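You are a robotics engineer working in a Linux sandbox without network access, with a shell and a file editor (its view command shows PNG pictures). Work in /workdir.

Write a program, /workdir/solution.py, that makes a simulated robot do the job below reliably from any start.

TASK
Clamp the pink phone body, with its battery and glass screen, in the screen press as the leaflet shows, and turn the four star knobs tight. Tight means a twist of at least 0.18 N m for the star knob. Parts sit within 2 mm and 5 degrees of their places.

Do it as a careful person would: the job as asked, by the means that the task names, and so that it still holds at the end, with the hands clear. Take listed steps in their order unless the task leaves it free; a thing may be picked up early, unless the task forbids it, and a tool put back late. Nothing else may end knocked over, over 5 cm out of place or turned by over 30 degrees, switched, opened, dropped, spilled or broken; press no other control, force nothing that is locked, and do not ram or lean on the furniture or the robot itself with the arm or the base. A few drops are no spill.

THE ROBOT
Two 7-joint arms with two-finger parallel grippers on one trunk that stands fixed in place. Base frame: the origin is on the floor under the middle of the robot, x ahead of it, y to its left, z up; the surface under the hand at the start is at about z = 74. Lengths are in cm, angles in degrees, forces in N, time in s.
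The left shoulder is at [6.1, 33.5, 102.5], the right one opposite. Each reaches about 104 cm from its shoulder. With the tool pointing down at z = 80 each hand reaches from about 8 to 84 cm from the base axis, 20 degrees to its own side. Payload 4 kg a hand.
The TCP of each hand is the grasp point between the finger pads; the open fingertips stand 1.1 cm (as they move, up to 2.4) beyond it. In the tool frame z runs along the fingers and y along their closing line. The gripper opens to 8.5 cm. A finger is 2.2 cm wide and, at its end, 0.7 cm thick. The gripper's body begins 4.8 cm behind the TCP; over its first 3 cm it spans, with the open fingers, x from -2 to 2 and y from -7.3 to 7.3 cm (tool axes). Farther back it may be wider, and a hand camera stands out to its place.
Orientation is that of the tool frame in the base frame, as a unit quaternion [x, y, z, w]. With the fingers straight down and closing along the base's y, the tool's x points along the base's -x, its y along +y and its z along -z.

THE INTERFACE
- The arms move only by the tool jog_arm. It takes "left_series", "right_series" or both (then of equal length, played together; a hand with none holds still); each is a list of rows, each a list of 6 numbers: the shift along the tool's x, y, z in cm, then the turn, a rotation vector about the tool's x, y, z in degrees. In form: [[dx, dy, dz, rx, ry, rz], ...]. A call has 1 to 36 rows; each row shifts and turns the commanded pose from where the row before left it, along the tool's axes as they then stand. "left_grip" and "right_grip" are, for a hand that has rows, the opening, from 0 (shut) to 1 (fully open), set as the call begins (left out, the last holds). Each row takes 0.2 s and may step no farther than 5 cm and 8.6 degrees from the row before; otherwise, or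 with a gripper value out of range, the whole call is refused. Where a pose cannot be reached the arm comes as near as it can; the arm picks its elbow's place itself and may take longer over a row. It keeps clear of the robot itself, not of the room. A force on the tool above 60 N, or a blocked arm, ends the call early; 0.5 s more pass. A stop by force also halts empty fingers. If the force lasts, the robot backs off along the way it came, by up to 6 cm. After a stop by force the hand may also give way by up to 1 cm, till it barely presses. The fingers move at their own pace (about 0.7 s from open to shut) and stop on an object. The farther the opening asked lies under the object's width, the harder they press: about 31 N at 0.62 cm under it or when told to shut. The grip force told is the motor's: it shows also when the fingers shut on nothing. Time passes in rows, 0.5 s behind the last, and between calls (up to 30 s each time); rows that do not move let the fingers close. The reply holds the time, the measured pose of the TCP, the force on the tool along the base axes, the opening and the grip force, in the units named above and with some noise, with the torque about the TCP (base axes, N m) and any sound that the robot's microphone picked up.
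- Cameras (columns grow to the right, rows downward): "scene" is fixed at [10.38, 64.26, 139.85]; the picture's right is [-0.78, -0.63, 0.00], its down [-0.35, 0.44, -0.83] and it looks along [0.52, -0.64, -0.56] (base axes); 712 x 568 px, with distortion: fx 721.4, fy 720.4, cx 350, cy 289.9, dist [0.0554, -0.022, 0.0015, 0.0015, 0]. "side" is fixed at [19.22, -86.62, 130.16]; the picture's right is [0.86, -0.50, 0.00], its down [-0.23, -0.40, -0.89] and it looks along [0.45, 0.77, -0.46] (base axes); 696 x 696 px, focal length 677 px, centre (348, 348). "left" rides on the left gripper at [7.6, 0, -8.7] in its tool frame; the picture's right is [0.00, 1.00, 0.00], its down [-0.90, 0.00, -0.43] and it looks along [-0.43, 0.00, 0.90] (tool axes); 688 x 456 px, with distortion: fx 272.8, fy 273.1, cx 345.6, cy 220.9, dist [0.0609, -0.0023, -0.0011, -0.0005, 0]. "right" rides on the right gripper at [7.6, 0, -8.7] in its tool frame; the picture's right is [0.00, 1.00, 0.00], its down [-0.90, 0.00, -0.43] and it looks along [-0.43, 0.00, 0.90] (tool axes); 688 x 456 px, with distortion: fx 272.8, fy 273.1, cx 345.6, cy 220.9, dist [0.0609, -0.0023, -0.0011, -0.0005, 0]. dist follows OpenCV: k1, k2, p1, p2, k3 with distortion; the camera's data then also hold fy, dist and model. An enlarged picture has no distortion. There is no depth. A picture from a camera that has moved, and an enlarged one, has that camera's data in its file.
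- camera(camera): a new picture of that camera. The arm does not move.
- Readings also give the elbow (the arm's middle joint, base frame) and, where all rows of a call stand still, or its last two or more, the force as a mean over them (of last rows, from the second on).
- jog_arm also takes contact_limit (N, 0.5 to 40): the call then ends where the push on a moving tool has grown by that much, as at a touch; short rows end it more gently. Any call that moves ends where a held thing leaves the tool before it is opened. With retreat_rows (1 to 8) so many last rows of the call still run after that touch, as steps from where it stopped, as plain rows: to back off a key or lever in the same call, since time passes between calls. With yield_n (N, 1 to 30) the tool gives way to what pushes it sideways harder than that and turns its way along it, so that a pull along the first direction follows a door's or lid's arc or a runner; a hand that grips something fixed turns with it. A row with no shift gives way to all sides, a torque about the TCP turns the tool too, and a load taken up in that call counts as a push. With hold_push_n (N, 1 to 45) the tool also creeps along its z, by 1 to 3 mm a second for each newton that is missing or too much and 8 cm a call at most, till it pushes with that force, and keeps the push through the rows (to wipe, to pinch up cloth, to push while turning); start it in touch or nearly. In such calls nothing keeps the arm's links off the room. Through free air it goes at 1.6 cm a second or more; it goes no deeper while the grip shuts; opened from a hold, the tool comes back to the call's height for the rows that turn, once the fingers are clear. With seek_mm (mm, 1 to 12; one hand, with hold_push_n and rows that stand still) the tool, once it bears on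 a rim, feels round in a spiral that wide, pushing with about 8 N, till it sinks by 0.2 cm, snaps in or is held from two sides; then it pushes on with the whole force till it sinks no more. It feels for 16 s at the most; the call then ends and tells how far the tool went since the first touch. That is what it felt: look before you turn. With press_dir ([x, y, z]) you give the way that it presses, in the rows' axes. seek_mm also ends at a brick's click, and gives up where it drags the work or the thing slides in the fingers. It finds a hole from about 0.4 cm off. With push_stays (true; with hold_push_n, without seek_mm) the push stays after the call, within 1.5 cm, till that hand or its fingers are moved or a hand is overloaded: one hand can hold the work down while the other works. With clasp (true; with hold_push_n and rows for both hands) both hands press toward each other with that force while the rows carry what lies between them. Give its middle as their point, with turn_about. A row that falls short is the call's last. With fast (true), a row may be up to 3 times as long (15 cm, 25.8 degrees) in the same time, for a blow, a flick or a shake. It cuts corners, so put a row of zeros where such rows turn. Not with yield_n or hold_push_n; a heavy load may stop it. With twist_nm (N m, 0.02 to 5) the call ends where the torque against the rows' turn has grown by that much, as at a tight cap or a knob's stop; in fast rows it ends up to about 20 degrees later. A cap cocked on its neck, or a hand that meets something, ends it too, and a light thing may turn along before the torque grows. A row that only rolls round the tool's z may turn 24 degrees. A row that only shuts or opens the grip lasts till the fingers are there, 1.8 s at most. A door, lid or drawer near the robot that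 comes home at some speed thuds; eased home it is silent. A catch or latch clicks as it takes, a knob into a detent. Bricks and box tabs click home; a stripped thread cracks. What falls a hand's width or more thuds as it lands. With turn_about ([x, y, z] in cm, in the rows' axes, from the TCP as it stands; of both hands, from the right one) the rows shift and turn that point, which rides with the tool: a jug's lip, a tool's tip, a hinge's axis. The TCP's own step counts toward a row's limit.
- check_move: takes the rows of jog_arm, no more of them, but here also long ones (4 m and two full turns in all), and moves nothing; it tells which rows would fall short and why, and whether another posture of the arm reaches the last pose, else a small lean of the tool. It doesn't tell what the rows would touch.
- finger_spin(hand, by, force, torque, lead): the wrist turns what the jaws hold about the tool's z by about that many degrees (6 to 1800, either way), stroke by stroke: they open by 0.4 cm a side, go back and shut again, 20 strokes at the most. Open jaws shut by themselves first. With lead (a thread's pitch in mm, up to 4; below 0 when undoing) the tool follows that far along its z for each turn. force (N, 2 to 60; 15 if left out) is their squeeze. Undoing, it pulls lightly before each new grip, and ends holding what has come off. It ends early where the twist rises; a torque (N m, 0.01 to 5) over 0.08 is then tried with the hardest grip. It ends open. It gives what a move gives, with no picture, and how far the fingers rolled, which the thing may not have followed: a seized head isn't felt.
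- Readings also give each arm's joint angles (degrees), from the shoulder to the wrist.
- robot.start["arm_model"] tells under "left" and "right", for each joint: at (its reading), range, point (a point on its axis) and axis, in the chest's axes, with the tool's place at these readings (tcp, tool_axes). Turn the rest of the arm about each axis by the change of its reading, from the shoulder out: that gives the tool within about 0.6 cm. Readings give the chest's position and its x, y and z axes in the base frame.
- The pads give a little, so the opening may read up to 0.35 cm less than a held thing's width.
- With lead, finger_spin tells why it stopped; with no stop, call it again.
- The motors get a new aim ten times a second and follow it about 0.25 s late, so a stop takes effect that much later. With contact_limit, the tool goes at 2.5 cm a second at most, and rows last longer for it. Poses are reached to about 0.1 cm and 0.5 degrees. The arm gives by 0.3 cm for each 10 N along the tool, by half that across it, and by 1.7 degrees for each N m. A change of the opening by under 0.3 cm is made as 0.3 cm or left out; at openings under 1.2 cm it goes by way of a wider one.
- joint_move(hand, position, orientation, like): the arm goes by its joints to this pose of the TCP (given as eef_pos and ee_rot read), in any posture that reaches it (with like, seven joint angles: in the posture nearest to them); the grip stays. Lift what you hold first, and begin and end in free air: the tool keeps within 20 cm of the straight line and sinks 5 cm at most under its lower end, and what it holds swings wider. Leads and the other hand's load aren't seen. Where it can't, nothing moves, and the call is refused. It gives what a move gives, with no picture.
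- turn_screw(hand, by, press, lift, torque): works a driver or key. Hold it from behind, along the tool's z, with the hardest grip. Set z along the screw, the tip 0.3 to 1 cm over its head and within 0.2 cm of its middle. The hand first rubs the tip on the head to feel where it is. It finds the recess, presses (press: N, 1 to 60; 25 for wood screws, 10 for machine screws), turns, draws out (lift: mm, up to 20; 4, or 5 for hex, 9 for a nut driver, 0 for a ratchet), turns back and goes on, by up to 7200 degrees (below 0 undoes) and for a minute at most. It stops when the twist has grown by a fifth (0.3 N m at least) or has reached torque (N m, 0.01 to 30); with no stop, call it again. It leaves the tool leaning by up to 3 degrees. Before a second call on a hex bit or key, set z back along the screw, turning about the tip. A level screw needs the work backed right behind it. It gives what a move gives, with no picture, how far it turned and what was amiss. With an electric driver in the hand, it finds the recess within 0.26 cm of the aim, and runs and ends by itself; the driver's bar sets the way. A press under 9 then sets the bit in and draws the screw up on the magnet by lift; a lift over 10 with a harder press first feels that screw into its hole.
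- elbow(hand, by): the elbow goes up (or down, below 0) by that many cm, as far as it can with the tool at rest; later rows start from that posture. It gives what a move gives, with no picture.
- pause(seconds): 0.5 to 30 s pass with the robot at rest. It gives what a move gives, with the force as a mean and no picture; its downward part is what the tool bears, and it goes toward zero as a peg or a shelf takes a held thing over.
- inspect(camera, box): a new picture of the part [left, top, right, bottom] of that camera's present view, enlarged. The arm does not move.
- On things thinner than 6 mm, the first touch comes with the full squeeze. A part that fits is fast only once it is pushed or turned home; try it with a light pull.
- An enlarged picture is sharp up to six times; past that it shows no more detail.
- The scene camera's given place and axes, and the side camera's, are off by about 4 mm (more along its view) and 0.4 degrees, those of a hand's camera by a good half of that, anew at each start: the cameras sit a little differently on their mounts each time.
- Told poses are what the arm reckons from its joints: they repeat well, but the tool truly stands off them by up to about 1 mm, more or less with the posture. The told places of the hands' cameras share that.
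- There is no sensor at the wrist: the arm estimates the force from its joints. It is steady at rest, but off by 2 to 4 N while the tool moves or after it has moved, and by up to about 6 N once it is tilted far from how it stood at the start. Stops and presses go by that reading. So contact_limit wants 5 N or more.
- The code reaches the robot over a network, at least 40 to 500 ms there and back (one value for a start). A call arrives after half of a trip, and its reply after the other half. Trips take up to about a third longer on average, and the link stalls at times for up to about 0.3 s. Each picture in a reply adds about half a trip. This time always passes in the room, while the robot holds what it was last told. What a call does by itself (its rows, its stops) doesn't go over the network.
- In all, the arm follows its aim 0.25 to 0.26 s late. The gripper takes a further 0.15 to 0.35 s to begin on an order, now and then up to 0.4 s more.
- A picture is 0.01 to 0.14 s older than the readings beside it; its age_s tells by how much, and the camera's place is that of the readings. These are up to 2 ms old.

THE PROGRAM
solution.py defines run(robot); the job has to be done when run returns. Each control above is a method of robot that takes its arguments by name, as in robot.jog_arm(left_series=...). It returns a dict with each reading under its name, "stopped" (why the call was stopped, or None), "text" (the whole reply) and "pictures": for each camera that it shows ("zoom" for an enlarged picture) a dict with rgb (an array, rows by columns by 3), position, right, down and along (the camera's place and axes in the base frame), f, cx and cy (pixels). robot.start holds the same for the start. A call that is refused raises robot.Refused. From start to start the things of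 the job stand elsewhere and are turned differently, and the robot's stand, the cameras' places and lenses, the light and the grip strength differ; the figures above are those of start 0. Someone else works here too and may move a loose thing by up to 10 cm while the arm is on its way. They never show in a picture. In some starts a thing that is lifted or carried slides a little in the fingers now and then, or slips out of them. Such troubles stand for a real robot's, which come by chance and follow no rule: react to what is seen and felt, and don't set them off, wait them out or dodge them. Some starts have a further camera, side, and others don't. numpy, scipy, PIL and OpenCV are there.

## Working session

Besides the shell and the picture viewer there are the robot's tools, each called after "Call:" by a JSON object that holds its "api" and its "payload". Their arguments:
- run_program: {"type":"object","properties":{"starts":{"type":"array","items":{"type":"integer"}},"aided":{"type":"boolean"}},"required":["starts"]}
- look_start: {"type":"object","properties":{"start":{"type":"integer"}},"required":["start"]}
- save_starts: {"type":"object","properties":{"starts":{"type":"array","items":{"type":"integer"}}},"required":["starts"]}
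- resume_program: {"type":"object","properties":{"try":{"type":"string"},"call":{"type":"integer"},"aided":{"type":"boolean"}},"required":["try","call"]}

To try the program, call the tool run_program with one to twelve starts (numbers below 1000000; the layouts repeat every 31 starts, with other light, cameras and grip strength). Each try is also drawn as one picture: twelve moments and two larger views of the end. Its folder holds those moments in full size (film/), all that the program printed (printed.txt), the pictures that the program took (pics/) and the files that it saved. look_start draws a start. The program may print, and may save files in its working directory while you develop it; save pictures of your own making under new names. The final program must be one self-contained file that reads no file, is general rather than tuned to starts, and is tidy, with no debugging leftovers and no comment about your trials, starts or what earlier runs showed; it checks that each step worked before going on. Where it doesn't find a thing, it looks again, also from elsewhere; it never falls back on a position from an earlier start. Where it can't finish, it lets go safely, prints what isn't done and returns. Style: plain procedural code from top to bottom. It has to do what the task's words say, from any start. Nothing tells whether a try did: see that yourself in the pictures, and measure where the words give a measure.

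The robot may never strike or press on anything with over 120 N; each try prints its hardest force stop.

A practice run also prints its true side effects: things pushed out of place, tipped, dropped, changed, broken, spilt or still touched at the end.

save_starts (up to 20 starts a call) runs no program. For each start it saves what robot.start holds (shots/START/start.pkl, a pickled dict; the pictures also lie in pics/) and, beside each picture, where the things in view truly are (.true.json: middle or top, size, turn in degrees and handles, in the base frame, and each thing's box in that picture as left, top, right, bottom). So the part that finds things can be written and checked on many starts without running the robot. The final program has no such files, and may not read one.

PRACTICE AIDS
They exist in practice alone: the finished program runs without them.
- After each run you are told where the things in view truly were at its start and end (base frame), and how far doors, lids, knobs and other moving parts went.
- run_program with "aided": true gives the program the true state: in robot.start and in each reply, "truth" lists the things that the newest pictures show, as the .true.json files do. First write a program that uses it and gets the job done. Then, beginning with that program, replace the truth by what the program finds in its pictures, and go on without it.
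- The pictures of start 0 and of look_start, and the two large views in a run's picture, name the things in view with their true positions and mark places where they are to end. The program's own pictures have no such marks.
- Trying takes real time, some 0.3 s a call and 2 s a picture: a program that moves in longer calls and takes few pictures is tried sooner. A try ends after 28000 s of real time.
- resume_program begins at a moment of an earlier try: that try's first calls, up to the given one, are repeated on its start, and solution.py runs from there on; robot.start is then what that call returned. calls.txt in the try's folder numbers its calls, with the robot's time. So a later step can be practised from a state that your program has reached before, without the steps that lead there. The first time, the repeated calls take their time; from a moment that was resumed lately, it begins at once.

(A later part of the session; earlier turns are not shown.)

```bash
cd /workdir; cat src/h_handle.py src/k_knobs.py src/y_begin.py src/z_run.py
```

```text
# ---------------------------------------------------------------- choosing a grip

# How far the pads reach past the middle of what they bear on, and how far they lie to its side.
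BITES = ((0.7, 0), (0.35, 0), (0.35, 0.7), (0.35, -0.7), (0.1, 0.95), (0.1, -0.95))


def grip_pose(kind, yaw, lean, along=0.0, skew=0.0):
    """The tool's pose in the part's frame: jaws level, leaning about their closing line."""
    spec = KINDS[kind]
    leaning = DOWN @ turn(y=lean)
    pad = apply(leaning, box_points(-1.1, 1.1, 0, 0, tip(spec["width"]) - 3.7, tip(spec["width"]), 0.1))
    tips = spec["tips"] if kind not in ("guide", "knob") else np.interp(abs(lean), (10, 45), (spec["tips"], 0.3))
    rise = tips - pad[:, 2].min()
    bearing_part = pad[(pad[:, 2] + rise >= spec["side"][0]) & (pad[:, 2] + rise <= spec["side"][1])]
    return turn(z=yaw) @ shift(along) @ turn(z=skew) @ shift(-bearing_part[:, 0].mean(), 0, rise) @ leaning


@lru_cache(maxsize=None)
def grips(kind):
    """The ways to hold a part. A rough one only serves to fetch it nearer."""
    width, found = KINDS[kind]["width"], []
    ways = {"guide": [(yaw, 0.3 if yaw < 180 else -0.3, 0) for yaw in (0, 90, 180, 270)],
            "knob": [(yaw, 0, 0) for yaw in range(0, 360, 60)],
            "bar": [(yaw, x, skew) for yaw in (0, 180) for x in (0, -3, 3) for skew in (0, -25, 25, -50, 50)],
            "plate": [(yaw, x, skew) for yaw in (0, 180) for x in (0, -3, 3) for skew in (0, -20, 20)]}
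    for yaw, along, skew in ways.get(kind, [(0, 0, 0), (180, 0, 0)]):
        span = (width + 2.2 * np.sin(np.radians(abs(skew)))) / np.cos(np.radians(skew))
        for lean in (0, 5, -5, 10, -10, 20, -20, 30, -30, 40, -40, 50, -50):
            found.append({"pose": grip_pose(kind, yaw, lean, along, skew), "held": grip_pose(kind, yaw, lean, along),
                          "lean": lean, "yaw": yaw, "span": span, "width": width, "rest": np.eye(4),
                          "effort": 0.3 * abs(lean) + (1.2 if 10 < abs(lean) < 30 else 0.6) * abs(skew) + 4 * abs(along),
                          "rough": bool(skew or abs(along) > 1 or abs(lean) > 30)})
    return sorted(found, key=lambda grasp: grasp["effort"])


def round_grips(kind, lying):
    """Grips from all sides on a tipped guide or knob: pose, width, effort and how it can then be set down."""
    width, height = KINDS[kind]["width"], KINDS[kind]["size"][2]
    middle = shift(0.8, 0.8, 1.2) if kind == "guide" else shift(z=1.35)
    yaws = (0, 90, 180, 270) if kind == "guide" else bearing(lying[2]) + np.arange(0, 360, 45)
    for lean in range(-180, 180, 6):
        left = lean - np.clip(lean, -26, 50)
        for depth, across in BITES[:len(BITES) if kind == "guide" else 4]:
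            bite = DOWN @ turn(y=lean) @ shift(across, 0, depth - tip(width))
            effort = 8 * abs(across) - 15 * depth
            for yaw in yaws:
                cheek = apply(turn(z=-yaw), middle[:3, 3]) * (1, 0, 1)
                yield (turn(z=yaw) @ shift(*cheek) @ bite, width, effort + 1.5 * abs(left) + 0.3 * abs(lean),
                       turn(y=-left) @ turn(z=-yaw))
            for yaw in (45, 225) if kind == "guide" and not across else ():
                yield (turn(z=yaw) @ shift(z=1.2) @ bite, 3.65, effort + 10 + 1.5 * abs(left) + 0.3 * abs(lean),
                       turn(y=-left) @ turn(z=-yaw))
            for way in (90, -90):
                yield (shift(*middle[:2, 3], height / 2) @ turn(x=way) @ bite, height, effort + 300,
                       shift(*-lying[:3, 3]) @ lying)


def edge_grips(kind, lying):
    """Grips on a flat part that slopes; where its low edge rests on something, the jaws slope less."""
    length, width, height = KINDS[kind]["size"]
    slope, side = abs(bearing(lying[2, 2:0:-1])), np.copysign(1, lying[2, 1])
    for roll in [90] if slope > 60 else np.linspace(0, slope, int(min(slope / 4, 4)) + 1):
        cos, sin = np.cos(np.radians(roll)), np.sin(np.radians(roll))
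        pinch = shift(y=-side * width / 2) @ turn(x=-side * roll) @ shift(y=side * (width * cos - height * sin) / 2)
        for yaw in (0, 180):
            for lean in (0, 8, -8, 18, -18, 30, -30, 45, -45):
                plain = grip_pose(kind, yaw, lean)
                for along in np.linspace(-1, 1, 7) * (length / 2 - 1.4):
                    for lift in (0.0, 0.12):
                        yield (shift(along) @ pinch @ shift(z=lift + (roll > 60) * (width * sin - 0.9)) @ plain,
                               width * cos + height * sin, roll + 0.4 * abs(lean) + 4 * abs(along) + 40 * lift,
                               turn(x=side * min(roll, 48)))


def odd_grips(part):
    """The ways to hold a part that lies askew, so as to set it down anew."""
    maker = round_grips if part["kind"] in ("guide", "knob") else edge_grips
    found = []
    for pose, width, effort, rest in maker(part["kind"], part["pose"]):
        lean = 180 - tilt_of(part["pose"] @ pose)
        if lean < 55:
            found.append({"pose": pose, "held": pose, "span": width, "width": width, "rest": rest,
                          "effort": effort + 0.01 * lean ** 2, "rough": True})
    return sorted(found, key=lambda grasp: grasp["effort"])


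def backed_off(pose, by):
    """The tool's pose drawn back upward, along the faces of its pads."""
    return shift(*(by * unit(np.array([0.0, 0.0, 1.0]) - pose[2, 1] * pose[:3, 1]))) @ pose


def can_hold(job, hand, pose, width, boxes, rise=2.0):
    return (reachable(job, hand, pose) and reachable(job, hand, backed_off(pose, rise))
            and room(job, hand, pose, width, boxes) >= 0)


def strain(job, hand, pose):
    stretch, _, _, roll = posture(job, hand, pose)
    return 0.03 * abs(roll) + 3 * max(stretch - 71, 0)


def free_seats(job, kind):
    return [seat for seat in SEATS[kind] if not any(k == kind and apart(s, seat) < 1 for k, s in job["placed"])]


def sweep(job, hand, seat, lean):
    """The widest clockwise stroke round a knob's seat: its first and last yaw there."""
    grasp, at = grip_pose("knob", 0, lean), job["press"][hand] @ shift(*seat[:3, 3])
    boxes = furniture(job, hand) + [obstacle(job["press"][hand] @ other, *part_box("knob")[:5], 2.7)
                                    for other in SEATS["knob"] if apart(other, seat) > 1]
    middle = bearing(at[:3, 3] - job["shoulder"][hand]) + 180 - yaw_of(at)
    best, first = (0.0, 0.0), None
    for yaw in middle + np.arange(153, -154, -9):
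        if not can_hold(job, hand, at @ turn(z=yaw) @ grasp, KNOB_OPEN, boxes):
            first = None
            continue
        first = yaw if first is None else first
        best = max(best, (first, yaw), key=lambda arc: arc[0] - arc[1])
    return best


def seatings(job, kind):
    """The ways to put a part in place, by hand and grip: the effort, and the seat."""
    spec, found = KINDS[kind], {}
    for hand in HANDS:
        boxes, press = obstacles(job, hand), job["press"][hand] @ shift(z=0.45 if kind == "battery" else 0.15)
        for seat in free_seats(job, kind):
            arcs = {lean: sweep(job, hand, seat, lean) for lean in (0, 10, 20, 30)} if kind == "knob" else {}
            for k, grasp in enumerate(grips(kind)):
                choices = [found.get((hand, k), (np.inf, None))]
                if kind == "knob":
                    first, last = arcs.get(grasp["lean"], (0, 0))
                    if first - last > 70:
                        choices.append(((306 - first + last) / 2, seat @ turn(z=first - grasp["yaw"])))
                elif not grasp["rough"]:
                    choices += [(abs(grasp["lean"]) + strain(job, hand, press @ way @ grasp["held"]), way)
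                                for way in turned(seat, range(0, 360, spec["period"]))
                                if can_hold(job, hand, press @ way @ grasp["held"], spec["width"] + LET_GO, boxes,
                                            spec["entry"] + HOVER - seat[2, 3])]
                if choices[-1][1] is not None:
                    found[hand, k] = min(choices, key=lambda choice: choice[0])
    return found


def takings(job, part, ways):
    """Which of the ways to take a loose part are open, by hand and grip: the effort, and how wide to open."""
    found = {}
    for hand in HANDS:
        boxes, enough = obstacles(job, hand, part), len(found) + 10
        failed = [pose for kind, h, pose in job["misses"] if (kind, h) == (part["kind"], hand)]
        for k, grasp in enumerate(ways):
            pose = part["pose"] @ grasp["pose"]
            if grasp["rough"] and len(found) > enough + 20 * len(failed):
                continue
            for spare, effort in ((1.4, 0), (0.7, 15)):
                width = min(grasp["span"] + spare + 0.3, FULL_WIDTH)
                on_the_way = [(pose, grasp["width"] + 0.3), (backed_off(pose, 1.5), width), (backed_off(pose, 3), width)]
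                if can_hold(job, hand, pose, width, boxes) and not (
                        part.get("askew") and any(room(job, hand, *stage, boxes) < 0 for stage in on_the_way)):
                    effort += 20 * sum(norm(gap(miss, grasp["pose"]) / (2, 2, 2, 16, 16, 16)) < 1 for miss in failed)
                    found[hand, k] = effort + grasp["effort"] + strain(job, hand, pose), grasp["span"] + spare
                    break
    return found


def free_spots(job, hand, kind, part=None):
    """Places on the bench with room for a part and for the fingers round it."""
    press = job["press"][hand]
    spots = apply(press, grid(28, 4) + (6, 0, 0))
    spots = spots[(spots[:, 0] > press[0, 3] - 25) & (spots[:, 0] < press[0, 3] + 6)]
    clear = distances(spots + (0, 0, 0.5), obstacles(job, hand, part))
    return spots[clear > min(KINDS[kind]["size"][0] / 2 + 3, clear.max() - 1)]


def detour(job, part, taken, seated):
    """A spot where the part can be set down in one grip, and taken to its seat in another."""
    kind, ways = part["kind"], grips(part["kind"])
    firsts = sorted(taken, key=lambda way: taken[way][0])[:4]
    seconds = sorted(seated, key=lambda way: seated[way][0])[:6]
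    boxes, choices = obstacles(job, firsts[0][0], part), []
    for spot in free_spots(job, firsts[0][0], kind, part):
        for pose in turned(shift(*spot), range(0, 360, 30)):
            first, second = ([(efforts[hand, k][0] + strain(job, hand, pose @ ways[k]["held"]), (hand, k))
                              for hand, k in best if reachable(job, hand, pose @ ways[k]["held"], 1.5)]
                             for efforts, best in ((taken, firsts), (seated, seconds)))
            if first and second:
                carry = 0.1 * (apart(pose, part["pose"]) + apart(pose, job["press"]["left"]))
                choices.append((min(first)[0] + min(second)[0] + carry, min(first)[1], min(second)[1], pose))
    for effort, first, second, pose in sorted(choices, key=lambda choice: choice[0]):
        if all(can_hold(job, hand, pose @ ways[k]["held"], KINDS[kind]["width"] + 2, boxes)
               for hand, k in (first, second)):
            return [{"effort": effort + REGRIP, "way": first, "spot": pose}]
    return []


def plan(job, part, seated):
    """The easiest way on for a part: straight to a seat, or to where it can be taken anew.

    What lies askew may be in the way of the others, and so comes first.
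    """
    ways = odd_grips(part) if part.get("askew") else grips(part["kind"])
    taken = takings(job, part, ways)
    if part.get("askew"):
        plans = [{"effort": taken[way][0] - 999, "way": way} for way in taken]
    else:
        plans = [{"effort": taken[way][0] + seated[way][0], "way": way, "seat": seated[way][1]}
                 for way in taken if way in seated]
        if taken and seated and not any(p["effort"] < REGRIP for p in plans):
            plans += detour(job, part, taken, seated)
    if not plans:
        return None
    best = min(plans, key=lambda p: p["effort"])
    hand, k = best["way"]
    return dict(best, part=part, hand=hand, grasp=ways[k], width=taken[hand, k][1])


# ---------------------------------------------------------------- the star knobs

PITCH, FIRST_THREAD, TIGHT, GIVE, PULL_UP, FIRM = 0.1, 0.58, 0.18, 1.7, 45.0, 25.0


def stud_of(seat):
    return tuple(seat[:2, 3].round(1))


def swing(job, hand, axis, degrees, sink=0.0):
    """Turn the hand clockwise round an upright axis, sinking by that much on the way."""
    grasp = inv(axis) @ job["aim"][hand]
    rolling = norm(grasp[:2, 2:]).max() < 1e-6
    count = int(np.ceil(abs(degrees) / (20 if rolling else 8)))
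    poses = [axis @ shift(z=-sink * t) @ turn(z=-degrees * t) @ grasp for t in np.arange(1, count + 1) / count]
    return jog(job, hand, poses, touching=True, twist_nm=0.9)


def start_knob(job, seat, lean):
    """Set the held knob on its stud and turn it, till the thread holds against a light pull."""
    hand = job["load"]["hand"]
    first, last = sweep(job, hand, seat, lean)
    for offset in KINDS["knob"]["play"] * FEELING:
        target = line_up(job, seat, offset)
        move(job, hand, carrying(job, target @ shift(z=FIRST_THREAD - 0.25)), step=0.1, touching=True)
        swing(job, hand, target, first - last, PITCH * (first - last) / 360)
        low = shift(z=tool(job, hand)[2, 3] - job["aim"][hand][2, 3]) @ job["aim"][hand]
        move(job, hand, shift(z=0.35) @ low, step=0.15, touching=True)
        note("  pulled", gap(target, tool(job, hand) @ job["load"]["pose"])[:3], tool(job, hand)[2, 3] - low[2, 3], force(job, hand))
        if tool(job, hand)[2, 3] - low[2, 3] < 0.17:
            move(job, hand, low, touching=True)
            job["turned"][stud_of(seat)] = first - last
            return
        note("RETRY", "knob")
        rise(job, hand, 1.2)
    raise Awkward


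def reach_knob(job, seat):
    """Bring an open hand round a knob, ready for a stroke. Gives the hand, the knob's axis and the stroke."""
    arcs = {(hand, lean): sweep(job, hand, seat, lean) for hand in HANDS for lean in (0, 10, 20, 30)}
    hand, lean = max(arcs, key=lambda way: arcs[way][0] - arcs[way][1] - 3 * way[1]
                     - apart(job["aim"][way[0]], job["press"][way[0]]))
    first, last = arcs[hand, lean]
    grasp = turn(z=first) @ shift(z=0.1) @ grip_pose("knob", 0, lean)
    take_turn(job, hand)
    travel(job, hand, job["press"][hand] @ shift(*seat[:3, 3]) @ shift(z=3.5) @ grasp, KNOB_OPEN)
    axis = check_press(job, hand, "knob", seat) @ shift(*seat[:3, 3])
    settle(job, hand, shift(z=2.3) @ axis @ grasp, (0.6, 0.3, 0))
    if move(job, hand, axis @ grasp, step=0.4, contact_limit=10):
        rise(job, hand, 4)
        raise GiveUp("the fingers do not get round a star knob")
    return hand, axis, first - last


def run_down(job, seat, height):
    """Spin a knob down its stud till it stands that high over its bar."""
    hand, axis, stroke = reach_knob(job, seat)
    left = 360 * (FIRST_THREAD - height) / PITCH - job["turned"].get(stud_of(seat), 0.0)
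    job["turned"][stud_of(seat)] = 360 * (FIRST_THREAD - height) / PITCH
    count = int(np.ceil(left / stroke))
    for k in range(count):
        grip(job, hand, KINDS["knob"]["width"] - 0.6)
        stopped = swing(job, hand, axis, left / count, 0.12)
        grip(job, hand, KNOB_OPEN)
        if stopped:
            note("STOPPED", "run down")
            rise(job, hand, 4)
            hand, axis, _ = reach_knob(job, seat)
        elif k < count - 1:
            swing(job, hand, axis, -left / count, -0.12)
    rise(job, hand, 4)


def knob_angle(job, hand, axis):
    shot = look(job, hand, around("knob", axis, 0.6))
    fit = search(shot, SHAPES["knob"], turned(axis, range(0, 60, 6)), 0.3, (0.2, 0.2, 0.2, 0.3, 0.3, 5), step=0.1)
    show("knob", shot, fit)
    note("  knob", gap(axis, fit["pose"]), fit["share"])
    return yaw_of(fit["pose"])


def feel_twist(job, hand, axis, degrees):
    """Swing in short steps. Gives the mean twist against the hand, from its torque and from its lag."""
    twists = []
    for _ in range(5):
        swing(job, hand, axis, degrees / 5)
        lever = (tool(job, hand)[:3, 3] - axis[:3, 3]) / 100
        twists += [job["now"][hand + "_ft_torque"][2] + np.cross(lever, force(job, hand))[2],
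                   gap(axis, tool(job, hand) @ inv(job["aim"][hand]) @ axis)[5] / GIVE]
    note("  twists", np.array(twists[::2]), np.array(twists[1::2]))
    return float(np.mean(twists))


def pull_up(job, seat, strokes):
    """Turn a knob with a firm grip till the fingers slide round it. Gives its turn and the last twist."""
    hand, axis, _ = reach_knob(job, seat)
    total = 0.0
    for _ in range(strokes):
        before = knob_angle(job, hand, axis)
        for under in (0.15, 0.47, 0.9):
            grip(job, hand, KINDS["knob"]["width"] - under)
            if job["now"][hand + "_finger_force"] > FIRM:
                break
        twist = feel_twist(job, hand, axis, PULL_UP)
        squeeze = job["now"][hand + "_finger_force"]
        grip(job, hand, KNOB_OPEN)
        twist -= feel_twist(job, hand, axis, -PULL_UP)
        followed = wrap(before - knob_angle(job, hand, axis) - PULL_UP / 2, 60) + PULL_UP / 2
        total += followed
        note("  pulled up", seat[:2, 3], followed, twist, squeeze)
        if followed < PULL_UP / 3:
            break
    rise(job, hand, 4)
    return total, twist


def tighten(job):
    """Bring the knobs down evenly, so that the bars stay level, and pull them up crosswise till none yields."""
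    seats = SEATS["knob"]
    for height in (0.17, 0.015):
        for seat in seats:
            run_down(job, seat, height)
    for strokes in (1, 1, 2, 2, 3, 4, 6, 6):
        mark(job)
        turns, twists = np.array([pull_up(job, seat, strokes) for seat in seats]).T
        note("ROUND", turns.round(), twists)
        if turns.max() < PULL_UP / 3 and twists.min() >= TIGHT:
            return
    raise GiveUp("a twist of %.2f N m was not felt on every star knob" % TIGHT)


def begin(robot):
    job = {"robot": robot, "now": robot.start, "press": {}, "leaflet": None, "placed": [], "loose": [],
           "racks": {}, "misses": [], "turned": {}, "views": [], "load": None, "aim": {}, "shoulder": {}, "lens": {}, "mount": {},
           "correction": {}, "caution": 1.0, "doubt": dict.fromkeys(HANDS, 1.0)}
    chest = shift(*robot.start["chest position"])
    chest[:3, :3] = np.array(robot.start["chest axes"], float).T
    for hand in HANDS:
        shot = make_shot(call(job, "camera", camera=hand)["pictures"][hand])
        job["aim"][hand] = tool(job, hand)
        job["shoulder"][hand] = apply(chest, [6.0, 33.0 if hand == "left" else -33.0, 0])
        job["lens"][hand] = {key: shot[key] for key in ("f", "centre", "dist", "size")}
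        job["mount"][hand] = inv(tool(job, hand)) @ shot["told"]
        job["correction"][hand] = np.eye(4)
    return job


def clear_hands(job):
    """Put down what is still held, and take both hands away."""
    try:
        if job["load"]:
            put_aside(job)
    except GiveUp:
        hand = job["load"]["hand"]
        job["load"] = None
        move(job, hand, shift(z=-12) @ job["aim"][hand], step=0.4, contact_limit=6)
        let_go(job, hand)
    except Slipped:
        job["load"] = None
    for hand in HANDS:
        park(job, hand)


def run(robot):
    job = begin(robot)
    try:
        find_press(job)
        for hand in HANDS:
            calibrate(job, hand)
        find_leaflet(job)
        survey(job, KINDS)
        for kind in KINDS:
            while free_seats(job, kind):
                fit_part(job, kind)
        tighten(job)
        print("Done: the phone is clamped and the four star knobs are tight.")
    except (GiveUp, robot.Refused) as reason:
        left = [KINDS[kind]["name"] for kind in KINDS if free_seats(job, kind)]
        print("Not finished: %s. Still to do: %s." % (reason, ", ".join(left + ["tightening the star knobs"])))
    mark(job, "job.pkl")
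    clear_hands(job)
    note("END")
```

```bash
cd /workdir; cat src/i_act.py; cat dev/debug.py
```

```text
# ---------------------------------------------------------------- taking and placing

def forget(job, part):
    job["loose"] = [other for other in job["loose"] if other is not part]


def rise(job, hand, by, width=None):
    move(job, hand, drawn_in(job, hand, shift(z=by) @ job["aim"][hand]), width, step=1.5)


def check_load(job):
    """See how the held part lies in the fingers now. Gives its pose on the bench."""
    load = job["load"]
    hand, kind = load["hand"], load["kind"]
    squeeze = np.diag([1, opening(job, hand) / load["grasp"]["width"] if kind == "foam" else 1, 1, 1])
    shape = moved(OVER_PRESS[kind], squeeze)
    shot = look(job, hand, around(kind, tool(job, hand) @ load["pose"], 0.6))
    pose = shot["tool"] @ load["pose"] @ inv(load.get("bias", np.eye(4)))
    freedom = (0.2, 0.2, 0.1, 1.5, 1.5, 2)
    fit = refine([shot], moved(HUELESS[kind], squeeze), pose, (0.05, 0.05, 0.03, 0.4, 0.4, 0.8), 0.08)
    shifted = refine([shot], shape, pose, freedom, 0.25)
    if shifted["share"] > fit["share"] + 0.05:
        fit = shifted
    if fit["share"] < 0.8 or fit["weakest"] < 0.55:
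        pad = shot["tool"] @ shift(z=tip(opening(job, hand)))
        poses = [pad @ turn(y=a) @ inv(pad) @ pose @ shift(z=z) for a in range(-24, 25, 4) for z in (0, -0.4)]
        other = search(shot, shape, poses + turned(pose, range(-28, 29, 4)), 1.2, freedom)
        if quality(other) > quality(fit) + 0.12:
            fit = other
    show("held " + kind, shot, fit)
    note("  held", kind, gap(pose, fit["pose"]), fit["share"], fit["weakest"], tone_share(shot, kind, fit["pose"]), opening(job, hand))
    if fit["share"] > 0.5:
        # One picture tells the distance poorly; the height at which the part was taken tells it better.
        slid = abs(fit["pose"][2, 3] - pose[2, 3]) > 0.16
        load.setdefault("bias", np.eye(4) if slid else inv(fit["pose"]) @ along_sight(shot, fit["pose"], pose[2, 3]))
        load["pose"] = inv(shot["tool"]) @ fit["pose"] @ load["bias"]
    return tool(job, hand) @ load["pose"]


def carrying(job, pose):
    """The tool's pose that brings the held part to this pose."""
    return pose @ inv(job["load"]["pose"])


def check_part(job, hand, part):
    """Look whether a loose part still lies where it was seen. Gives its pose if so."""
    kind, pose = part["kind"], part["pose"]
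    if not part.get("askew"):
        return sight(job, hand, kind, pose, (-8, 0, 8), 0.5 if part.get("measured") else 0.72)
    shot = look(job, hand, around(kind, pose, 0.8))
    fit = refine([shot], OVER_PRESS[kind], pose, (0.05, 0.05, 0.03, 0.3, 0.3, 0.5), 0.3, cover_of(job, hand, pose))
    show("askew " + kind, shot, fit)
    note("  askew", kind, gap(pose, fit["pose"]), fit["share"])
    return fit["pose"] if fit["share"] > 0.4 else None


def pick(job, choice):
    """Take the part as planned. Gives False if it has to be looked for and planned anew."""
    hand, part, grasp = choice["hand"], choice["part"], choice["grasp"]
    kind, goal, boxes = part["kind"], part["pose"] @ grasp["pose"], obstacles(job, hand, part)
    height = min(np.ptp(around(kind, part["pose"], 0)[:, 2]), 2.4)
    over = [drawn_in(job, hand, backed_off(goal, height + more)) for more in (3.5, 5, 7, 9)]
    take_turn(job, hand)
    travel(job, hand, max(over, key=lambda pose: min(room(job, hand, pose, FULL_WIDTH, boxes), 0.3)), FULL_WIDTH)
    pose = check_part(job, hand, part)
    if pose is None:
        return False
    goal = pose @ grasp["pose"]
    jog(job, hand, [job["aim"][hand]] * 3 + between(job["aim"][hand], backed_off(goal, height + 1.0), 1.0),
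        choice["width"])
    settle(job, hand, backed_off(goal, height + 0.3), (0.3, 0))
    move(job, hand, goal, step=0.3, contact_limit=8)
    note("BLOCKED", gap(goal, tool(job, hand)), force(job, hand)) if tool(job, hand)[2, 3] > goal[2, 3] + 0.3 else 0
    if tool(job, hand)[2, 3] < goal[2, 3] + 0.3:
        move(job, hand, goal)
        grip(job, hand, grasp["width"] - (0.45 if kind == "foam" else 0.9))
        note("  gripped", opening(job, hand), job["now"][hand + "_finger_force"], gap(goal, tool(job, hand)))
        if grasp["width"] - 0.55 < opening(job, hand) < max(grasp["span"], KINDS[kind]["width"]) + 0.35:
            job["load"] = {"hand": hand, "kind": kind, "grasp": grasp,
                           "pose": inv(tool(job, hand)) @ goal @ inv(grasp["held"])}
            if not move(job, hand, drawn_in(job, hand, shift(z=2) @ goal), step=0.5, contact_limit=14):
                return True
            job["load"] = None
        grip(job, hand, choice["width"])
    note("MISSED", kind)
    job["misses"].append((kind, hand, grasp["pose"]))
    move(job, hand, drawn_in(job, hand, backed_off(goal, 6)), step=1.5)
    return False


def let_go(job, hand, by=LET_GO):
    job["load"] = None
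    grip(job, hand, opening(job, hand) + by)
    move(job, hand, drawn_in(job, hand, backed_off(job["aim"][hand], 6)), step=1.5)


def set_down(job, pose):
    hand, kind = job["load"]["hand"], job["load"]["kind"]
    travel(job, hand, carrying(job, shift(z=2.5) @ pose))
    check_load(job)
    move(job, hand, carrying(job, shift(z=1.5) @ pose), step=1.0)
    move(job, hand, carrying(job, shift(z=-0.1) @ pose), step=0.2, contact_limit=6)
    held = tool(job, hand) @ job["load"]["pose"]
    let_go(job, hand, 1.4)
    if tilt_of(held) < 10:
        job["loose"].append({"kind": kind, "pose": level(held, job["press"][hand][2, 3])})
    else:
        seek(job, kind, held[:3, 3])


def put_aside(job):
    """Set the held part down on a free spot, as upright as the grip allows."""
    load = job["load"]
    hand, kind = load["hand"], load["kind"]
    rest = load["grasp"]["rest"]
    rest = shift(z=-apply(rest, SKINS[kind]["triangle"])[..., 2].min()) @ rest
    poses = [pose @ rest for spot in free_spots(job, hand, kind) for pose in turned(shift(*spot), range(0, 360, 20))]
    poses = [pose for pose in poses if reachable(job, hand, carrying(job, pose), 1.5)]
    poses.sort(key=lambda pose: apart(pose, job["press"][hand] @ shift(y=-14))
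               + norm(gap(job["aim"][hand], carrying(job, pose)) * (0.5, 0.5, 0.5, 0.1, 0.1, 0.1)))
    boxes = obstacles(job, hand)
    for lift in (0.0, 0.3, 0.6, 1.0, 1.5):
        for pose in poses[:150]:
            if can_hold(job, hand, carrying(job, shift(z=lift) @ pose), opening(job, hand) + 1.4, boxes):
                note("ASIDE", kind, pose[:3, 3], round(tilt_of(pose)), lift)
                set_down(job, shift(z=lift) @ pose)
                return
    raise GiveUp("there is no room to set the %s down" % KINDS[kind]["name"])


def check_press(job, hand, kind, seat):
    """Measure from here what a part of this kind fits into. Gives the press's pose to match."""
    press, load = job["press"][hand], job["load"]
    shot = look(job, hand, around("press", press, 0))
    cover = apply(press, assembly(job)["triangle"][len(assembly(job, ["guide"])["triangle"]):])
    shape = assembly(job, ["guide"])
    if kind == "battery":
        shape, cover = moved(SHAPES["body"], SEATS["body"][0]), apply(press, shape["triangle"])
    if load:
        cover = np.concatenate([cover, apply(shot["tool"] @ load["pose"], SHAPES[load["kind"]]["triangle"])])
    mouth = shift(*seat[:2, 3], KINDS[kind]["entry"])
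    shape, freedom = moved(shape, inv(mouth)), (0.1, 0.1, 0.004, 0.1, 0.1, 0.3)
    fit = refine([shot], shape, press @ mouth, freedom, 0.2, cover)
    if fit["weakest"] < 0.45:
        poses = [pose @ mouth for pose in turned(press, (-3, 0, 3))]
        fit = max(fit, search(shot, shape, poses, 1.5, freedom, cover), key=lambda f: f["share"])
    if fit["share"] < 0.35:
        shot, poses = look(job, hand), [pose @ mouth for pose in turned(press, range(-30, 31, 3))]
        fit = search(shot, shape, poses, 10, freedom, cover, 0.3)
    show("press", shot, fit)
    note("  press", gap(press @ mouth, fit["pose"]), fit["share"], fit["weakest"], fit["length"])
    found = fit["pose"] @ inv(mouth) if fit["share"] > 0.45 else press
    if apart(found, press) > 0.4 or abs(gap(press, found)[5]) > 1.5:
        note("PRESS MOVED", gap(press, found))
        job["press"] = {h: pose @ level(inv(press) @ found, 0) for h, pose in job["press"].items()}
    return found


def height_over(kind, seat, pose):
    """How far the highest corner of a part's foot stands over its seat."""
    x, y, _ = KINDS[kind]["size"]
    return float(apply(inv(seat) @ pose, ring(oblong(x / 2, y / 2), 0))[:, 2].max())


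def check_grip(job, seat):
    """Where the part has slid in the fingers, make sure that it can still be brought to its seat."""
    load = job["load"]
    hand, kind = load["hand"], load["kind"]
    slid = gap(inv(load["grasp"]["held"]), load["pose"])
    if norm(slid[:3]) > 0.3 or norm(slid[3:5]) > 3.5:
        note("SLID", kind, slid)
        pose = carrying(job, job["press"][hand] @ seat @ shift(z=0.45))
        if kind == "knob" or not can_hold(job, hand, pose, opening(job, hand) + LET_GO, obstacles(job, hand)):
            raise Awkward


def line_up(job, seat, offset):
    """Bring the held part just over the mouth of its seat. Gives the seat's pose on the bench."""
    hand, kind = job["load"]["hand"], job["load"]["kind"]
    depth = KINDS[kind]["entry"] - seat[2, 3]
    for _ in range(4):
        check_grip(job, seat)
        travel(job, hand, drawn_in(job, hand, carrying(job, job["press"][hand] @ seat @ shift(z=depth + HOVER))))
        held = check_load(job)
        target = check_press(job, hand, kind, seat) @ shift(*offset) @ seat
        off = gap(target @ shift(z=depth + HOVER), held)
        if norm(off[:3]) < 0.8 and norm(off[3:]) < 3:
            break
    settle(job, hand, carrying(job, target @ shift(z=depth + 0.2)))
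    note("  hover", gap(target, tool(job, hand) @ job["load"]["pose"]), force(job, hand))
    if apart(target, tool(job, hand) @ job["load"]["pose"]) > 0.35:
        raise Awkward
    return target


def push_down(job, hand, pose, newtons):
    """Go down to the pose and on till the hand pushes with that force, then ease off."""
    if not move(job, hand, shift(z=-newtons / 14) @ pose, step=0.15, contact_limit=newtons):
        slack = tool(job, hand)[2, 3] - job["aim"][hand][2, 3]
        move(job, hand, shift(z=slack - 0.05) @ job["aim"][hand], touching=True)


def insert(job, seat):
    """Lower the held part into its seat and push it home; where it catches, try a little to the side.

    A flat part that catches at one end tilts up there, and so shows which way it has to go.
    """
    hand, kind = job["load"]["hand"], job["load"]["kind"]
    spec = KINDS[kind]
    depth = spec["entry"] - seat[2, 3]
    drift = np.zeros(2)
    for offset in spec["play"] * FEELING:
        target = line_up(job, seat, offset + drift)
        move(job, hand, carrying(job, target @ shift(z=max(depth - 0.5, -0.1))), step=0.1,
             contact_limit=10 if kind == "guide" else 6)
        note("  entered", gap(target, tool(job, hand) @ job["load"]["pose"]), depth, force(job, hand))
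        if kind == "battery":
            return
        held = check_load(job)
        if height_over(kind, target, held) < depth - 0.2:
            if kind == "foam":
                move(job, hand, carrying(job, target @ shift(z=0.1)), step=0.15, contact_limit=6)
                return
            for push in spec["pushes"]:
                push_down(job, hand, carrying(job, target), push)
                note("  pushed", push, gap(target, tool(job, hand) @ job["load"]["pose"]), force(job, hand))
                height = height_over(kind, target, check_load(job))
                if height < 0.12:
                    break
            if height < 0.3:
                return
        elif kind not in ("guide", "bar") and tilt_of(inv(target) @ held) > 1:
            drift += 0.08 * unit((seat @ inv(target) @ held)[:2, 2])
        note("RETRY", kind, drift)
        rise(job, hand, 1.5)
    raise Awkward


def tamp(job, hand, point, newtons):
    """Press on a point with the fingertips. Gives how far over it they came to rest."""
    pose = job["aim"][hand]
    tips = apply(pose, [(x, 0, tip(TAMPING)) for x in (-1.1, 0, 1.1)])
    goal = shift(*(point - np.r_[tips[1, :2], tips[:, 2].min()])) @ pose
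    travel(job, hand, shift(z=max(pose[2, 3] - goal[2, 3], 1.0)) @ goal, TAMPING)
    move(job, hand, shift(z=0.9) @ goal, step=1.0)
    push_down(job, hand, goal, newtons)
    height = tool(job, hand)[2, 3] - goal[2, 3]
    note("  tamped", newtons, height)
    rise(job, hand, 1)
    return height


def press_home(job, hand, kind, target):
    """Press a part that fits tightly down into its seat, in the middle and toward both ends."""
    top = KINDS[kind]["size"][2]
    points = {"guide": [(0.8, 0.8)], "body": [(4.2, 0), (-5.4, 0)]}.get(kind, [(0, 0), (-1.6, 0), (1.6, 0)])
    for newtons in (15, 25, 36) if kind in ("battery", "guide") else (6,):
        if max([tamp(job, hand, apply(target, (x, y, top)), newtons) for x, y in points][-2:]) < 0.07:
            break
    rise(job, hand, 6, 6.0)


def look_at_seat(job, hand, kind, seat):
    """Look for a part that has been let go over a seat. Gives the seat's pose, and the part's or None."""
    target = check_press(job, hand, kind, seat) @ seat
    shot = look(job, hand, around(kind, target, 0.7))
    shape = subset(SHAPES[kind], SHAPES[kind]["marked"]) if kind == "battery" else OVER_PRESS[kind]
    cover = apply(target @ inv(seat), assembly(job, but=seat)["triangle"])
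    fit = max((refine([shot], shape, start @ shift(z=z), (0.2, 0.2, 0.1, 1, 1, 3), reach, cover)
               for z, reach in ((0, 0.12), (0, 0.3), (0.4, 0.2))
               for start in turned(target, range(0, 60, 10) if kind == "knob" else [0])), key=lambda fit: fit["share"])
    show("placed " + kind, shot, fit)
    note("PLACED", kind, gap(target, fit["pose"]), fit["share"], fit["weakest"], tone_share(shot, kind, fit["pose"], cover))
    there = fit["share"] > 0.55 and tone_share(shot, kind, fit["pose"], cover) > 0.3
    return target, fit["pose"] if there else None


def in_seat(kind, target, pose, height):
    return (pose is not None and apart(pose, target) < 0.25 and height_over(kind, target, pose) < height
            and (kind == "knob" or abs(wrap(yaw_of(pose) - yaw_of(target), KINDS[kind]["period"])) < 5))


def check_seated(job, choice, last):
    """Tell whether a part, last held at that place, has ended in its seat; else find where it lies."""
    hand, kind, seat = choice["hand"], choice["part"]["kind"], choice["seat"]
    target, pose = job["press"][hand] @ seat, None
    proud = {"battery": 0.55, "guide": 0.7, "knob": 0.9}.get(kind, 0.4)
    if apart(last, target) < 2:
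        target, pose = look_at_seat(job, hand, kind, seat)
    if not in_seat(kind, target, pose, proud):
        note("UNSEATED", kind)
        part = seek(job, kind, last[:3, 3])
        if part is None or not in_seat(kind, target, part["pose"], proud):
            return False
        forget(job, part)
        take_turn(job, hand)
        travel(job, hand, drawn_in(job, hand, shift(z=6) @ target @ choice["grasp"]["held"]))
        pose = part["pose"]
    if kind == "battery" or kind != "knob" and height_over(kind, target, pose) > 0.22:
        note("PRESSING", kind) if kind != "battery" else 0
        press_home(job, hand, kind, target)
        target, pose = look_at_seat(job, hand, kind, seat)
        if not in_seat(kind, target, pose, 0.25):
            part = seek(job, kind, target[:3, 3])
            if part is None or not in_seat(kind, target, part["pose"], 0.3):
                return False
            forget(job, part)
    job["placed"].append((kind, seat @ shift(z=0.5) if kind == "knob" else seat))
    return True


def choose(job, kind):
    """The next thing to do with a part of this kind; parts that seem out of reach get a closer look."""
    for attempt in range(3):
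        seek(job, kind)
        seated, parts = seatings(job, kind), [part for part in job["loose"] if part["kind"] == kind]
        for caution in (1.0, 0.3)[:attempt + 1]:
            plans = [p for p in (plan(dict(job, caution=caution), part, seated) for part in parts) if p]
            if plans:
                return min(plans, key=lambda p: p["effort"])
        note("NOPLAN", kind)
        for part in parts:
            if part.get("measured") and not part["askew"]:
                part["askew"] = True
            else:
                forget(job, part)
                locate(job, kind, part["pose"][:3, 3])
        if not parts:
            raise GiveUp("the %s was not found" % KINDS[kind]["name"])
    raise GiveUp("the fingers cannot get at the %s" % KINDS[kind]["name"])


def deliver(job, choice):
    """Take the held part where the plan says and let it go. Tells whether that was in its seat."""
    if "spot" in choice:
        set_down(job, choice["spot"])
        return False
    if "seat" in choice:
        try:
            if job["load"]["kind"] == "knob":
                start_knob(job, choice["seat"], choice["grasp"]["lean"])
            else:
                insert(job, choice["seat"])
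            let_go(job, choice["hand"])
            return True
        except Awkward:
            note("AWKWARD")
            job["misses"].append((job["load"]["kind"], choice["hand"], choice["grasp"]["pose"]))
    put_aside(job)
    return False


def fit_part(job, kind):
    """Fetch one part of this kind and put it in its place."""
    for _ in range(16):
        mark(job)
        choice = choose(job, kind)
        hand, part = choice["hand"], choice["part"]
        note("PLAN", kind, hand, gap(DOWN, choice["grasp"]["pose"]), choice["width"], part["pose"][:3, 3], round(tilt_of(part["pose"])), [k for k in ("spot", "seat") if k in choice])
        try:
            taken = pick(job, choice)
            forget(job, part)
            if not taken:
                note("AGAIN", kind)
                seek(job, kind, part["pose"][:3, 3])
                continue
            check_load(job)
            if not deliver(job, choice):
                continue
            last = job["press"][hand] @ choice["seat"]
        except Slipped:
            note("SLIPPED", kind, tool(job, hand)[:3, 3])
            last, job["load"] = tool(job, hand) @ job["load"]["pose"], None
            forget(job, part)
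            grip(job, hand, choice["grasp"]["width"] + LET_GO)
            rise(job, hand, 6)
        if "seat" not in choice:
            seek(job, kind, last[:3, 3])
        elif check_seated(job, choice, last):
            return
    raise GiveUp("the %s could not be put in its place" % KINDS[kind]["name"])



# ======== development only
import pickle as _pk, time as _tm, os as _os
np.set_printoptions(precision=2,suppress=True,linewidth=220)
_D={'n':0,'k':0,'log':[],'t':_tm.time(),'clock':0}
def note(*a):
    line=' '.join(['[%d %.0fs]'%(_D['n'],_D['clock'])]+[str(round(float(x),2) if isinstance(x,(float,np.floating)) else x) for x in a])
    open('log.txt','a').write(line+'\n')
    if isinstance(a[0],str) and a[0].isupper() and a[0] not in('PLAN','PLACED'): _D['log'].append(line[:90])
def finish():
    print('; '.join(_D['log'])[-600:],'cpu %.0f real %.0f'%(_tm.process_time(),_tm.time()-_D['t']))
def show(tag,shot,*fits):
    img=np.clip(shot['rgb'][:,:,::-1]*1.2,0,255).astype(np.uint8).copy()
    for fit in fits:
        for m in fit['matches']:
            if m['shot']['rgb'] is not shot['rgb']: continue
            px=project(m['shot'],apply(fit['pose'],m['point']))[0];a=agreement(m,fit['pose'],.09)
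            for p,w in zip(px,a): cv2.circle(img,(int(p[0]*16),int(p[1]*16)),16,(0,255,0) if w>.5 else (255,0,255),-1,cv2.LINE_AA,4)
    cv2.putText(img,'%d %s %s'%(_D['n'],tag,' '.join('%.2f'%f['share'] for f in fits)),(5,20),0,.7,(0,255,255),2)
    _D['k']+=1
    cv2.imwrite('dbg_%04d_%s.jpg'%(_D['n'],tag.replace(' ','_')),img)
_call=call
def call(job,control,**arguments):
    r=_call(job,control,**arguments);_D['n']+=1;_D['clock']=r.get('clock',_D['clock'])
    extra=[l for l in r['text'].split('\n') if not l.startswith(('left_','right_','chest','clock','left joints','right joints'))] if control not in('inspect','camera') else []
    if extra: note('   <%s>'%control,' | '.join(extra)[:300])
    return r
def mark(job,name=None):
    if 'shots' in job: job=dict(job,shots=[dict(s,rgb=cv2.imencode('.jpg',np.clip(s['rgb'],0,255).astype(np.uint8),[1,95])[1]) for s in job['shots']])
    _pk.dump({k:v for k,v in job.items() if k not in('robot','now')},open(name or 'job_%04d.pkl'%_D['n'],'wb'))
def resumed(robot):
    import base64,zlib
    job=_pk.loads(zlib.decompress(base64.b64decode(_JOB)));job.update(robot=robot,now=robot.start)
    for h in HANDS: job['aim'][h]=tool(job,h)
    return job
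_run=run
def run(robot):
    _run(robot);finish()
```

```bash
cd /workdir; grep -n -E "DETOUR|REFUSED|MISSED|joint|AGAIN" runs/021_start15/log.txt | cut -c1-260 | head -50; python - <<'E'
import pickle,numpy as np
np.set_printoptions(precision=0,suppress=True,linewidth=200)
for s in range(22):
    try: d=pickle.load(open(f'/workdir/shots/{s}/start.pkl','rb'))
    except Exception as e: print(s,e);continue
    print(s,np.array(d['left_joint angles']),np.array(d['left_elbow']),np.array(d['left_eef_pos']),'|',np.array(d['right_joint angles']),np.array(d['right_elbow']),np.array(d['right_eef_pos']),np.array(d['chest position']))
E
```

```text
49:[117 200s]    <jog_arm> left hand out of reach, approached as far as the arm can: row 14 (row 14: joint 1 at its end (1 is at the shoulder); short by 0.6 cm and 0.0 degrees)
50:[117 200s] DETOUR [-2.16 -3.11 -1.2  -0.1  -0.35 -2.39]
51:[118 201s]    <jog_arm> left hand out of reach, approached as far as the arm can: row 1 (row 1: joint 1 at its end (1 is at the shoulder); short by 2.3 cm and 0.0 degrees)
52:[118 201s] REFUSED
53:[119 202s]    <jog_arm> left hand out of reach, approached as far as the arm can: row 1 (row 1: joint 1 at its end (1 is at the shoulder); short by 2.9 cm and 1.0 degrees)
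54:[120 203s]    <jog_arm> left hand out of reach, approached as far as the arm can: row 1 (row 1: joint 1 at its end (1 is at the shoulder); short by 2.2 cm and 2.0 degrees)
56:[122 206s]    <jog_arm> left hand out of reach, approached as far as the arm can: row 4 (row 4: joint 1 at its end (1 is at the shoulder); short by 0.7 cm and 0.0 degrees)
57:[123 207s]    <jog_arm> left hand out of reach, approached as far as the arm can: row 2 (row 2: joint 1 at its end (1 is at the shoulder); short by 0.5 cm and 1.0 degrees)
58:[124 209s]    <jog_arm> left hand out of reach, approached as far as the arm can: row 2 (row 2: joint 1 at its end (1 is at the shoulder); short by 0.5 cm and 1.0 degrees)
59:[125 210s]    <jog_arm> left hand out of reach, approached as far as the arm can: row 3 (row 3: joint 1 at its end (1 is at the shoulder); short by 0.4 cm and 1.0 degrees)
61:[125 210s] MISSED guide
62:[126 211s]    <jog_arm> left hand out of reach, approached as far as the arm can: row 1 (row 1: joint 1 at its end (1 is at the shoulder); short by 1.1 cm and 1.0 degrees)
63:[126 211s] AGAIN guide
81:[169 298s]    <jog_arm> left hand out of reach, approached as far as the arm can: row 15 (row 15: joint 1 at its end (1 is at the shoulder); short by 2.0 cm and 3.0 degrees)
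82:[169 298s] DETOUR [ 1.45 -1.01 -0.8   0.11  0.13  2.93]
83:[170 299s]    <jog_arm> left hand out of reach, approached as far as the arm can: row 1 (row 1: joint 1 at its end (1 is at the shoulder); short by 2.3 cm and 0.0 degrees)
84:[170 299s] REFUSED
85:[171 301s]    <jog_arm> left hand out of reach, approached as far as the arm can: row 1 (row 1: joint 1 at its end (1 is at the shoulder); short by 2.5 cm and 1.0 degrees)
86:[172 302s]    <jog_arm> left hand out of reach, approached as far as the arm can: row 1 (row 1: joint 1 at its end (1 is at the shoulder); short by 2.7 cm and 2.0 degrees)
88:[174 305s]    <jog_arm> left hand out of reach, approached as far as the arm can: row 4 (row 4: joint 1 at its end (1 is at the shoulder); short by 0.5 cm and 0.0 degrees)
89:[175 306s]    <jog_arm> left hand out of reach, approached as far as the arm can: row 3 (row 3: joint 1 at its end (1 is at the shoulder); short by 0.5 cm and 0.0 degrees)
90:[176 308s]    <jog_arm> left hand out of reach, approached as far as the arm can: row 2 (row 2: joint 1 at its end (1 is at the shoulder); short by 0.3 cm and 0.0 degrees)
91:[177 310s]    <jog_arm> left hand out of reach, approached as far as the arm can: row 5 (row 5: joint 1 at its end (1 is at the shoulder); short by 0.4 cm and 0.0 degrees)
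93:[177 310s] MISSED guide
94:[178 311s]    <jog_arm> left hand out of reach, approached as far as the arm can: row 1 (row 1: joint 1 at its end (1 is at the shoulder); short by 0.8 cm and 0.0 degrees)
95:[178 311s] AGAIN guide
99:[194 352s]    <jog_arm> left hand out of reach, approached as far as the arm can: row 21 (row 21: joint 1 at its end (1 is at the shoulder); short by 0.5 cm and 4.0 degrees)
100:[194 352s] DETOUR [  0.48   0.38  -1.81   1.73  -1.88 -17.71]
101:[195 353s]    <jog_arm> left hand out of reach, approached as far as the arm can: row 1 (row 1: joint 1 at its end (1 is at the shoulder); short by 2.3 cm and 0.0 degrees)
102:[195 353s] REFUSED
103:[196 354s]    <jog_arm> left hand out of reach, approached as far as the arm can: row 1 (row 1: joint 1 at its end (1 is at the shoulder); short by 1.2 cm and 5.0 degrees)
104:[197 355s]    <jog_arm> left hand out of reach, approached as far as the arm can: row 1 (row 1: joint 1 at its end (1 is at the shoulder); short by 0.9 cm and 5.0 degrees)
106:[199 359s]    <jog_arm> left hand out of reach, approached as far as the arm can: row 4 (row 4: joint 1 at its end (1 is at the shoulder); short by 0.5 cm and 2.0 degrees)
107:[200 360s]    <jog_arm> left hand out of reach, approached as far as the arm can: row 2 (row 2: joint 1 at its end (1 is at the shoulder); short by 0.3 cm and 1.0 degrees)
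108:[201 361s]    <jog_arm> left hand out of reach, approached as far as the arm can: row 2 (row 2: joint 1 at its end (1 is at the shoulder); short by 0.3 cm and 1.0 degrees)
109:[202 363s]    <jog_arm> left hand out of reach, approached as far as the arm can: row 4 (row 4: joint 1 at its end (1 is at the shoulder); short by 0.3 cm and 1.0 degrees)
111:[202 363s] MISSED guide
112:[203 364s]    <jog_arm> left hand out of reach, approached as far as the arm can: row 1 (row 1: joint 1 at its end (1 is at the shoulder); short by 0.6 cm and 5.0 degrees)
113:[203 364s] AGAIN guide
117:[219 404s]    <jog_arm> left hand out of reach, approached as far as the arm can: row 6 (row 6: joint 1 at its end (1 is at the shoulder); short by 1.3 cm and 3.0 degrees)
118:[219 404s] DETOUR [-1.3  -0.64 -3.85 -2.    5.44  5.74]
119:[220 405s]    <jog_arm> left hand out of reach, approached as far as the arm can: row 1 (row 1: joint 1 at its end (1 is at the shoulder); short by 2.3 cm and 1.0 degrees)
120:[220 405s] REFUSED
121:[221 407s]    <jog_arm> left hand out of reach, approached as far as the arm can: row 1 (row 1: joint 1 at its end (1 is at the shoulder); short by 2.4 cm and 8.0 degrees)
122:[222 408s]    <jog_arm> left hand out of reach, approached as far as the arm can: row 1 (row 1: joint 1 at its end (1 is at the shoulder); short by 2.4 cm and 4.0 degrees)
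124:[224 411s]    <jog_arm> left hand out of reach, approached as far as the arm can: row 4 (row 4: joint 1 at its end (1 is at the shoulder); short by 0.6 cm and 1.0 degrees)
125:[225 412s]    <jog_arm> left hand out of reach, approached as far as the arm can: row 2 (row 2: joint 1 at its end (1 is at the shoulder); short by 0.5 cm and 0.0 degrees)
126:[226 413s]    <jog_arm> left hand out of reach, approached as far as the arm can: row 2 (row 2: joint 1 at its end (1 is at the shoulder); short by 0.4 cm and 0.0 degrees)
127:[227 415s]    <jog_arm> left hand out of reach, approached as far as the arm can: row 3 (row 3: joint 1 at its end (1 is at the shoulder); short by 0.4 cm and 0.0 degrees)
129:[227 415s] MISSED guide
0 [ 11.  20. -26.  80.   9.  82. 143.] [ 20.  31. 142.] [ 44.  12. 107.] | [-44.  36. -85.  89.  36.  88. 139.] [ 22. -51. 137.] [ 46. -29. 105.] [ -0.  -0. 102.]
1 [ 12.  24. -30.  82.  12.  78. 138.] [ 23.  30. 141.] [ 45.   9. 104.] | [-44.  35. -85.  88.  35.  88. 140.] [ 22. -50. 137.] [ 46. -30. 106.] [ -0.  -0. 102.]
2 [-36.  41. -68.  81.  38.  83. 149.] [ 27.  50. 135.] [ 54.  33. 100.] | [  8.  33. -31.  69.  17.  82. 143.] [ 29. -30. 138.] [ 53. -11. 103.] [ -0.   0. 102.]
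3 [ -6.  28. -36.  81.  16.  76. 149.] [ 25.  36. 140.] [ 51.  19. 102.] | [  31.   32.   54.   84.  -26.   77. -156.] [ 26. -22. 138.] [ 54. -34.  99.] [ -0.  -0. 102.]
4 [-24.  34. -45.  82.  24.  75. 158.] [ 27.  43. 138.] [54. 31. 99.] | [-19.  30. -54.  82.  24.  81. 144.] [ 25. -40. 139.] [ 50. -22. 103.] [  0.  -0. 102.]
5 [  2.  12. -24.  87.   4.  83. 154.] [ 14.  33. 144.] [ 42.  19. 109.] | [ -1.  32. -40.  72.  20.  82. 143.] [ 28. -34. 138.] [ 52. -14. 104.] [  0.  -0. 102.]
6 [  28.   25.   49.   81.  -19.   82. -158.] [ 23.  25. 140.] [ 52.  36. 105.] | [ 27.  26. -13.  79.   6.  76. 140.] [ 23. -25. 140.] [ 46.  -5. 102.] [  0.  -0. 102.]
7 [-36.  31. -69.  92.  30.  77. 143.] [ 23.  46. 139.] [ 47.  27. 101.] | [ -2.  33. -40.  76.  21.  78. 142.] [ 29. -34. 138.] [ 52. -15. 101.] [ -0.  -0. 102.]
8 [  6.  35. -32.  74.  18.  76. 142.] [ 30.  31. 137.] [53. 12. 99.] | [-38.  36. -80.  87.  35.  86. 138.] [ 24. -49. 137.] [ 47. -27. 104.] [ -0.   0. 102.]
9 [-32.  25. -60.  85.  22.  82. 151.] [ 20.  43. 141.] [ 47.  27. 106.] | [ 15.  21. -24.  76.   8.  84. 142.] [ 21. -30. 142.] [ 45. -10. 108.] [  0.  -0. 102.]
10 [  7.  19. -30.  80.  10.  84. 143.] [ 19.  32. 142.] [ 44.  13. 108.] | [-43.  33. -82.  86.  33.  89. 142.] [ 22. -49. 138.] [ 46. -29. 107.] [ -0.  -0. 102.]
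11 [-31.  43. -75.  86.  42.  83. 136.] [ 30.  49. 134.] [52. 26. 99.] | [ 21.  23. -19.  72.   7.  86. 141.] [ 21. -28. 141.] [ 45.  -7. 108.] [ -0.  -0. 102.]
12 [  7.  22. -32.  82.  11.  80. 140.] [ 21.  32. 142.] [ 45.  11. 106.] | [-35.  31. -62.  88.  28.  78. 151.] [ 23. -46. 139.] [ 49. -30. 101.] [  0.   0. 102.]
13 [-26.  22. -66.  89.  20.  83. 138.] [ 19.  40. 142.] [ 42.  19. 107.] | [-20.  19. -58.  88.  16.  82. 142.] [ 18. -38. 142.] [ 42. -19. 107.] [  0.  -0. 102.]
14 [ -4.  33. -41.  79.  22.  76. 142.] [ 29.  35. 138.] [52. 16. 99.] | [-21.  33. -58.  86.  28.  77. 140.] [ 27. -42. 138.] [ 50. -22. 100.] [  0.   0. 102.]
15 [139. -48.  84.  93.  48.  92. 124.] [ 30.  52. 131.] [ 48.  26. 102.] | [ 16.  22. -23.  79.   8.  81. 142.] [ 21. -29. 142.] [ 45.  -9. 106.] [ -0.   0. 102.]
16 [ -7.  25. -35.  82.  14.  78. 152.] [ 23.  36. 141.] [ 50.  21. 103.] | [-18.  32. -55.  84.  26.  78. 141.] [ 26. -40. 138.] [ 50. -21. 101.] [ -0.   0. 102.]
17 [ -7.  32. -43.  82.  22.  75. 143.] [ 28.  36. 138.] [ 52.  17. 100.] | [-40.  31. -79.  84.  31.  90. 143.] [ 22. -48. 139.] [ 46. -28. 108.] [ -0.  -0. 102.]
18 [ 21.  24. -20.  70.   8.  87. 140.] [ 22.  28. 141.] [ 46.   7. 109.] | [  24.   21.   51.   93.  -17.   74. -150.] [ 20. -27. 142.] [ 47. -42. 102.] [  0.   0. 102.]
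19 [ 48.  20.   6.  89.  -2.  71. 138.] [ 16.  23. 142.] [ 38.   2. 101.] | [-47.  36. -87.  89.  36.  89. 139.] [ 22. -51. 137.] [ 45. -30. 106.] [ -0.   0. 102.]
20 [ -8.  24. -34.  80.  13.  80. 153.] [ 22.  36. 141.] [ 50.  21. 105.] | [ -6.  19. -44.  82.  13.  84. 142.] [ 19. -35. 142.] [ 43. -15. 108.] [  0.   0. 102.]
21 [ -9.  30. -43.  82.  21.  76. 145.] [ 26.  37. 139.] [ 51.  19. 101.] | [-18.  29. -54.  80.  23.  83. 145.] [ 25. -40. 140.] [ 50. -22. 105.] [ -0.   0. 102.]
```

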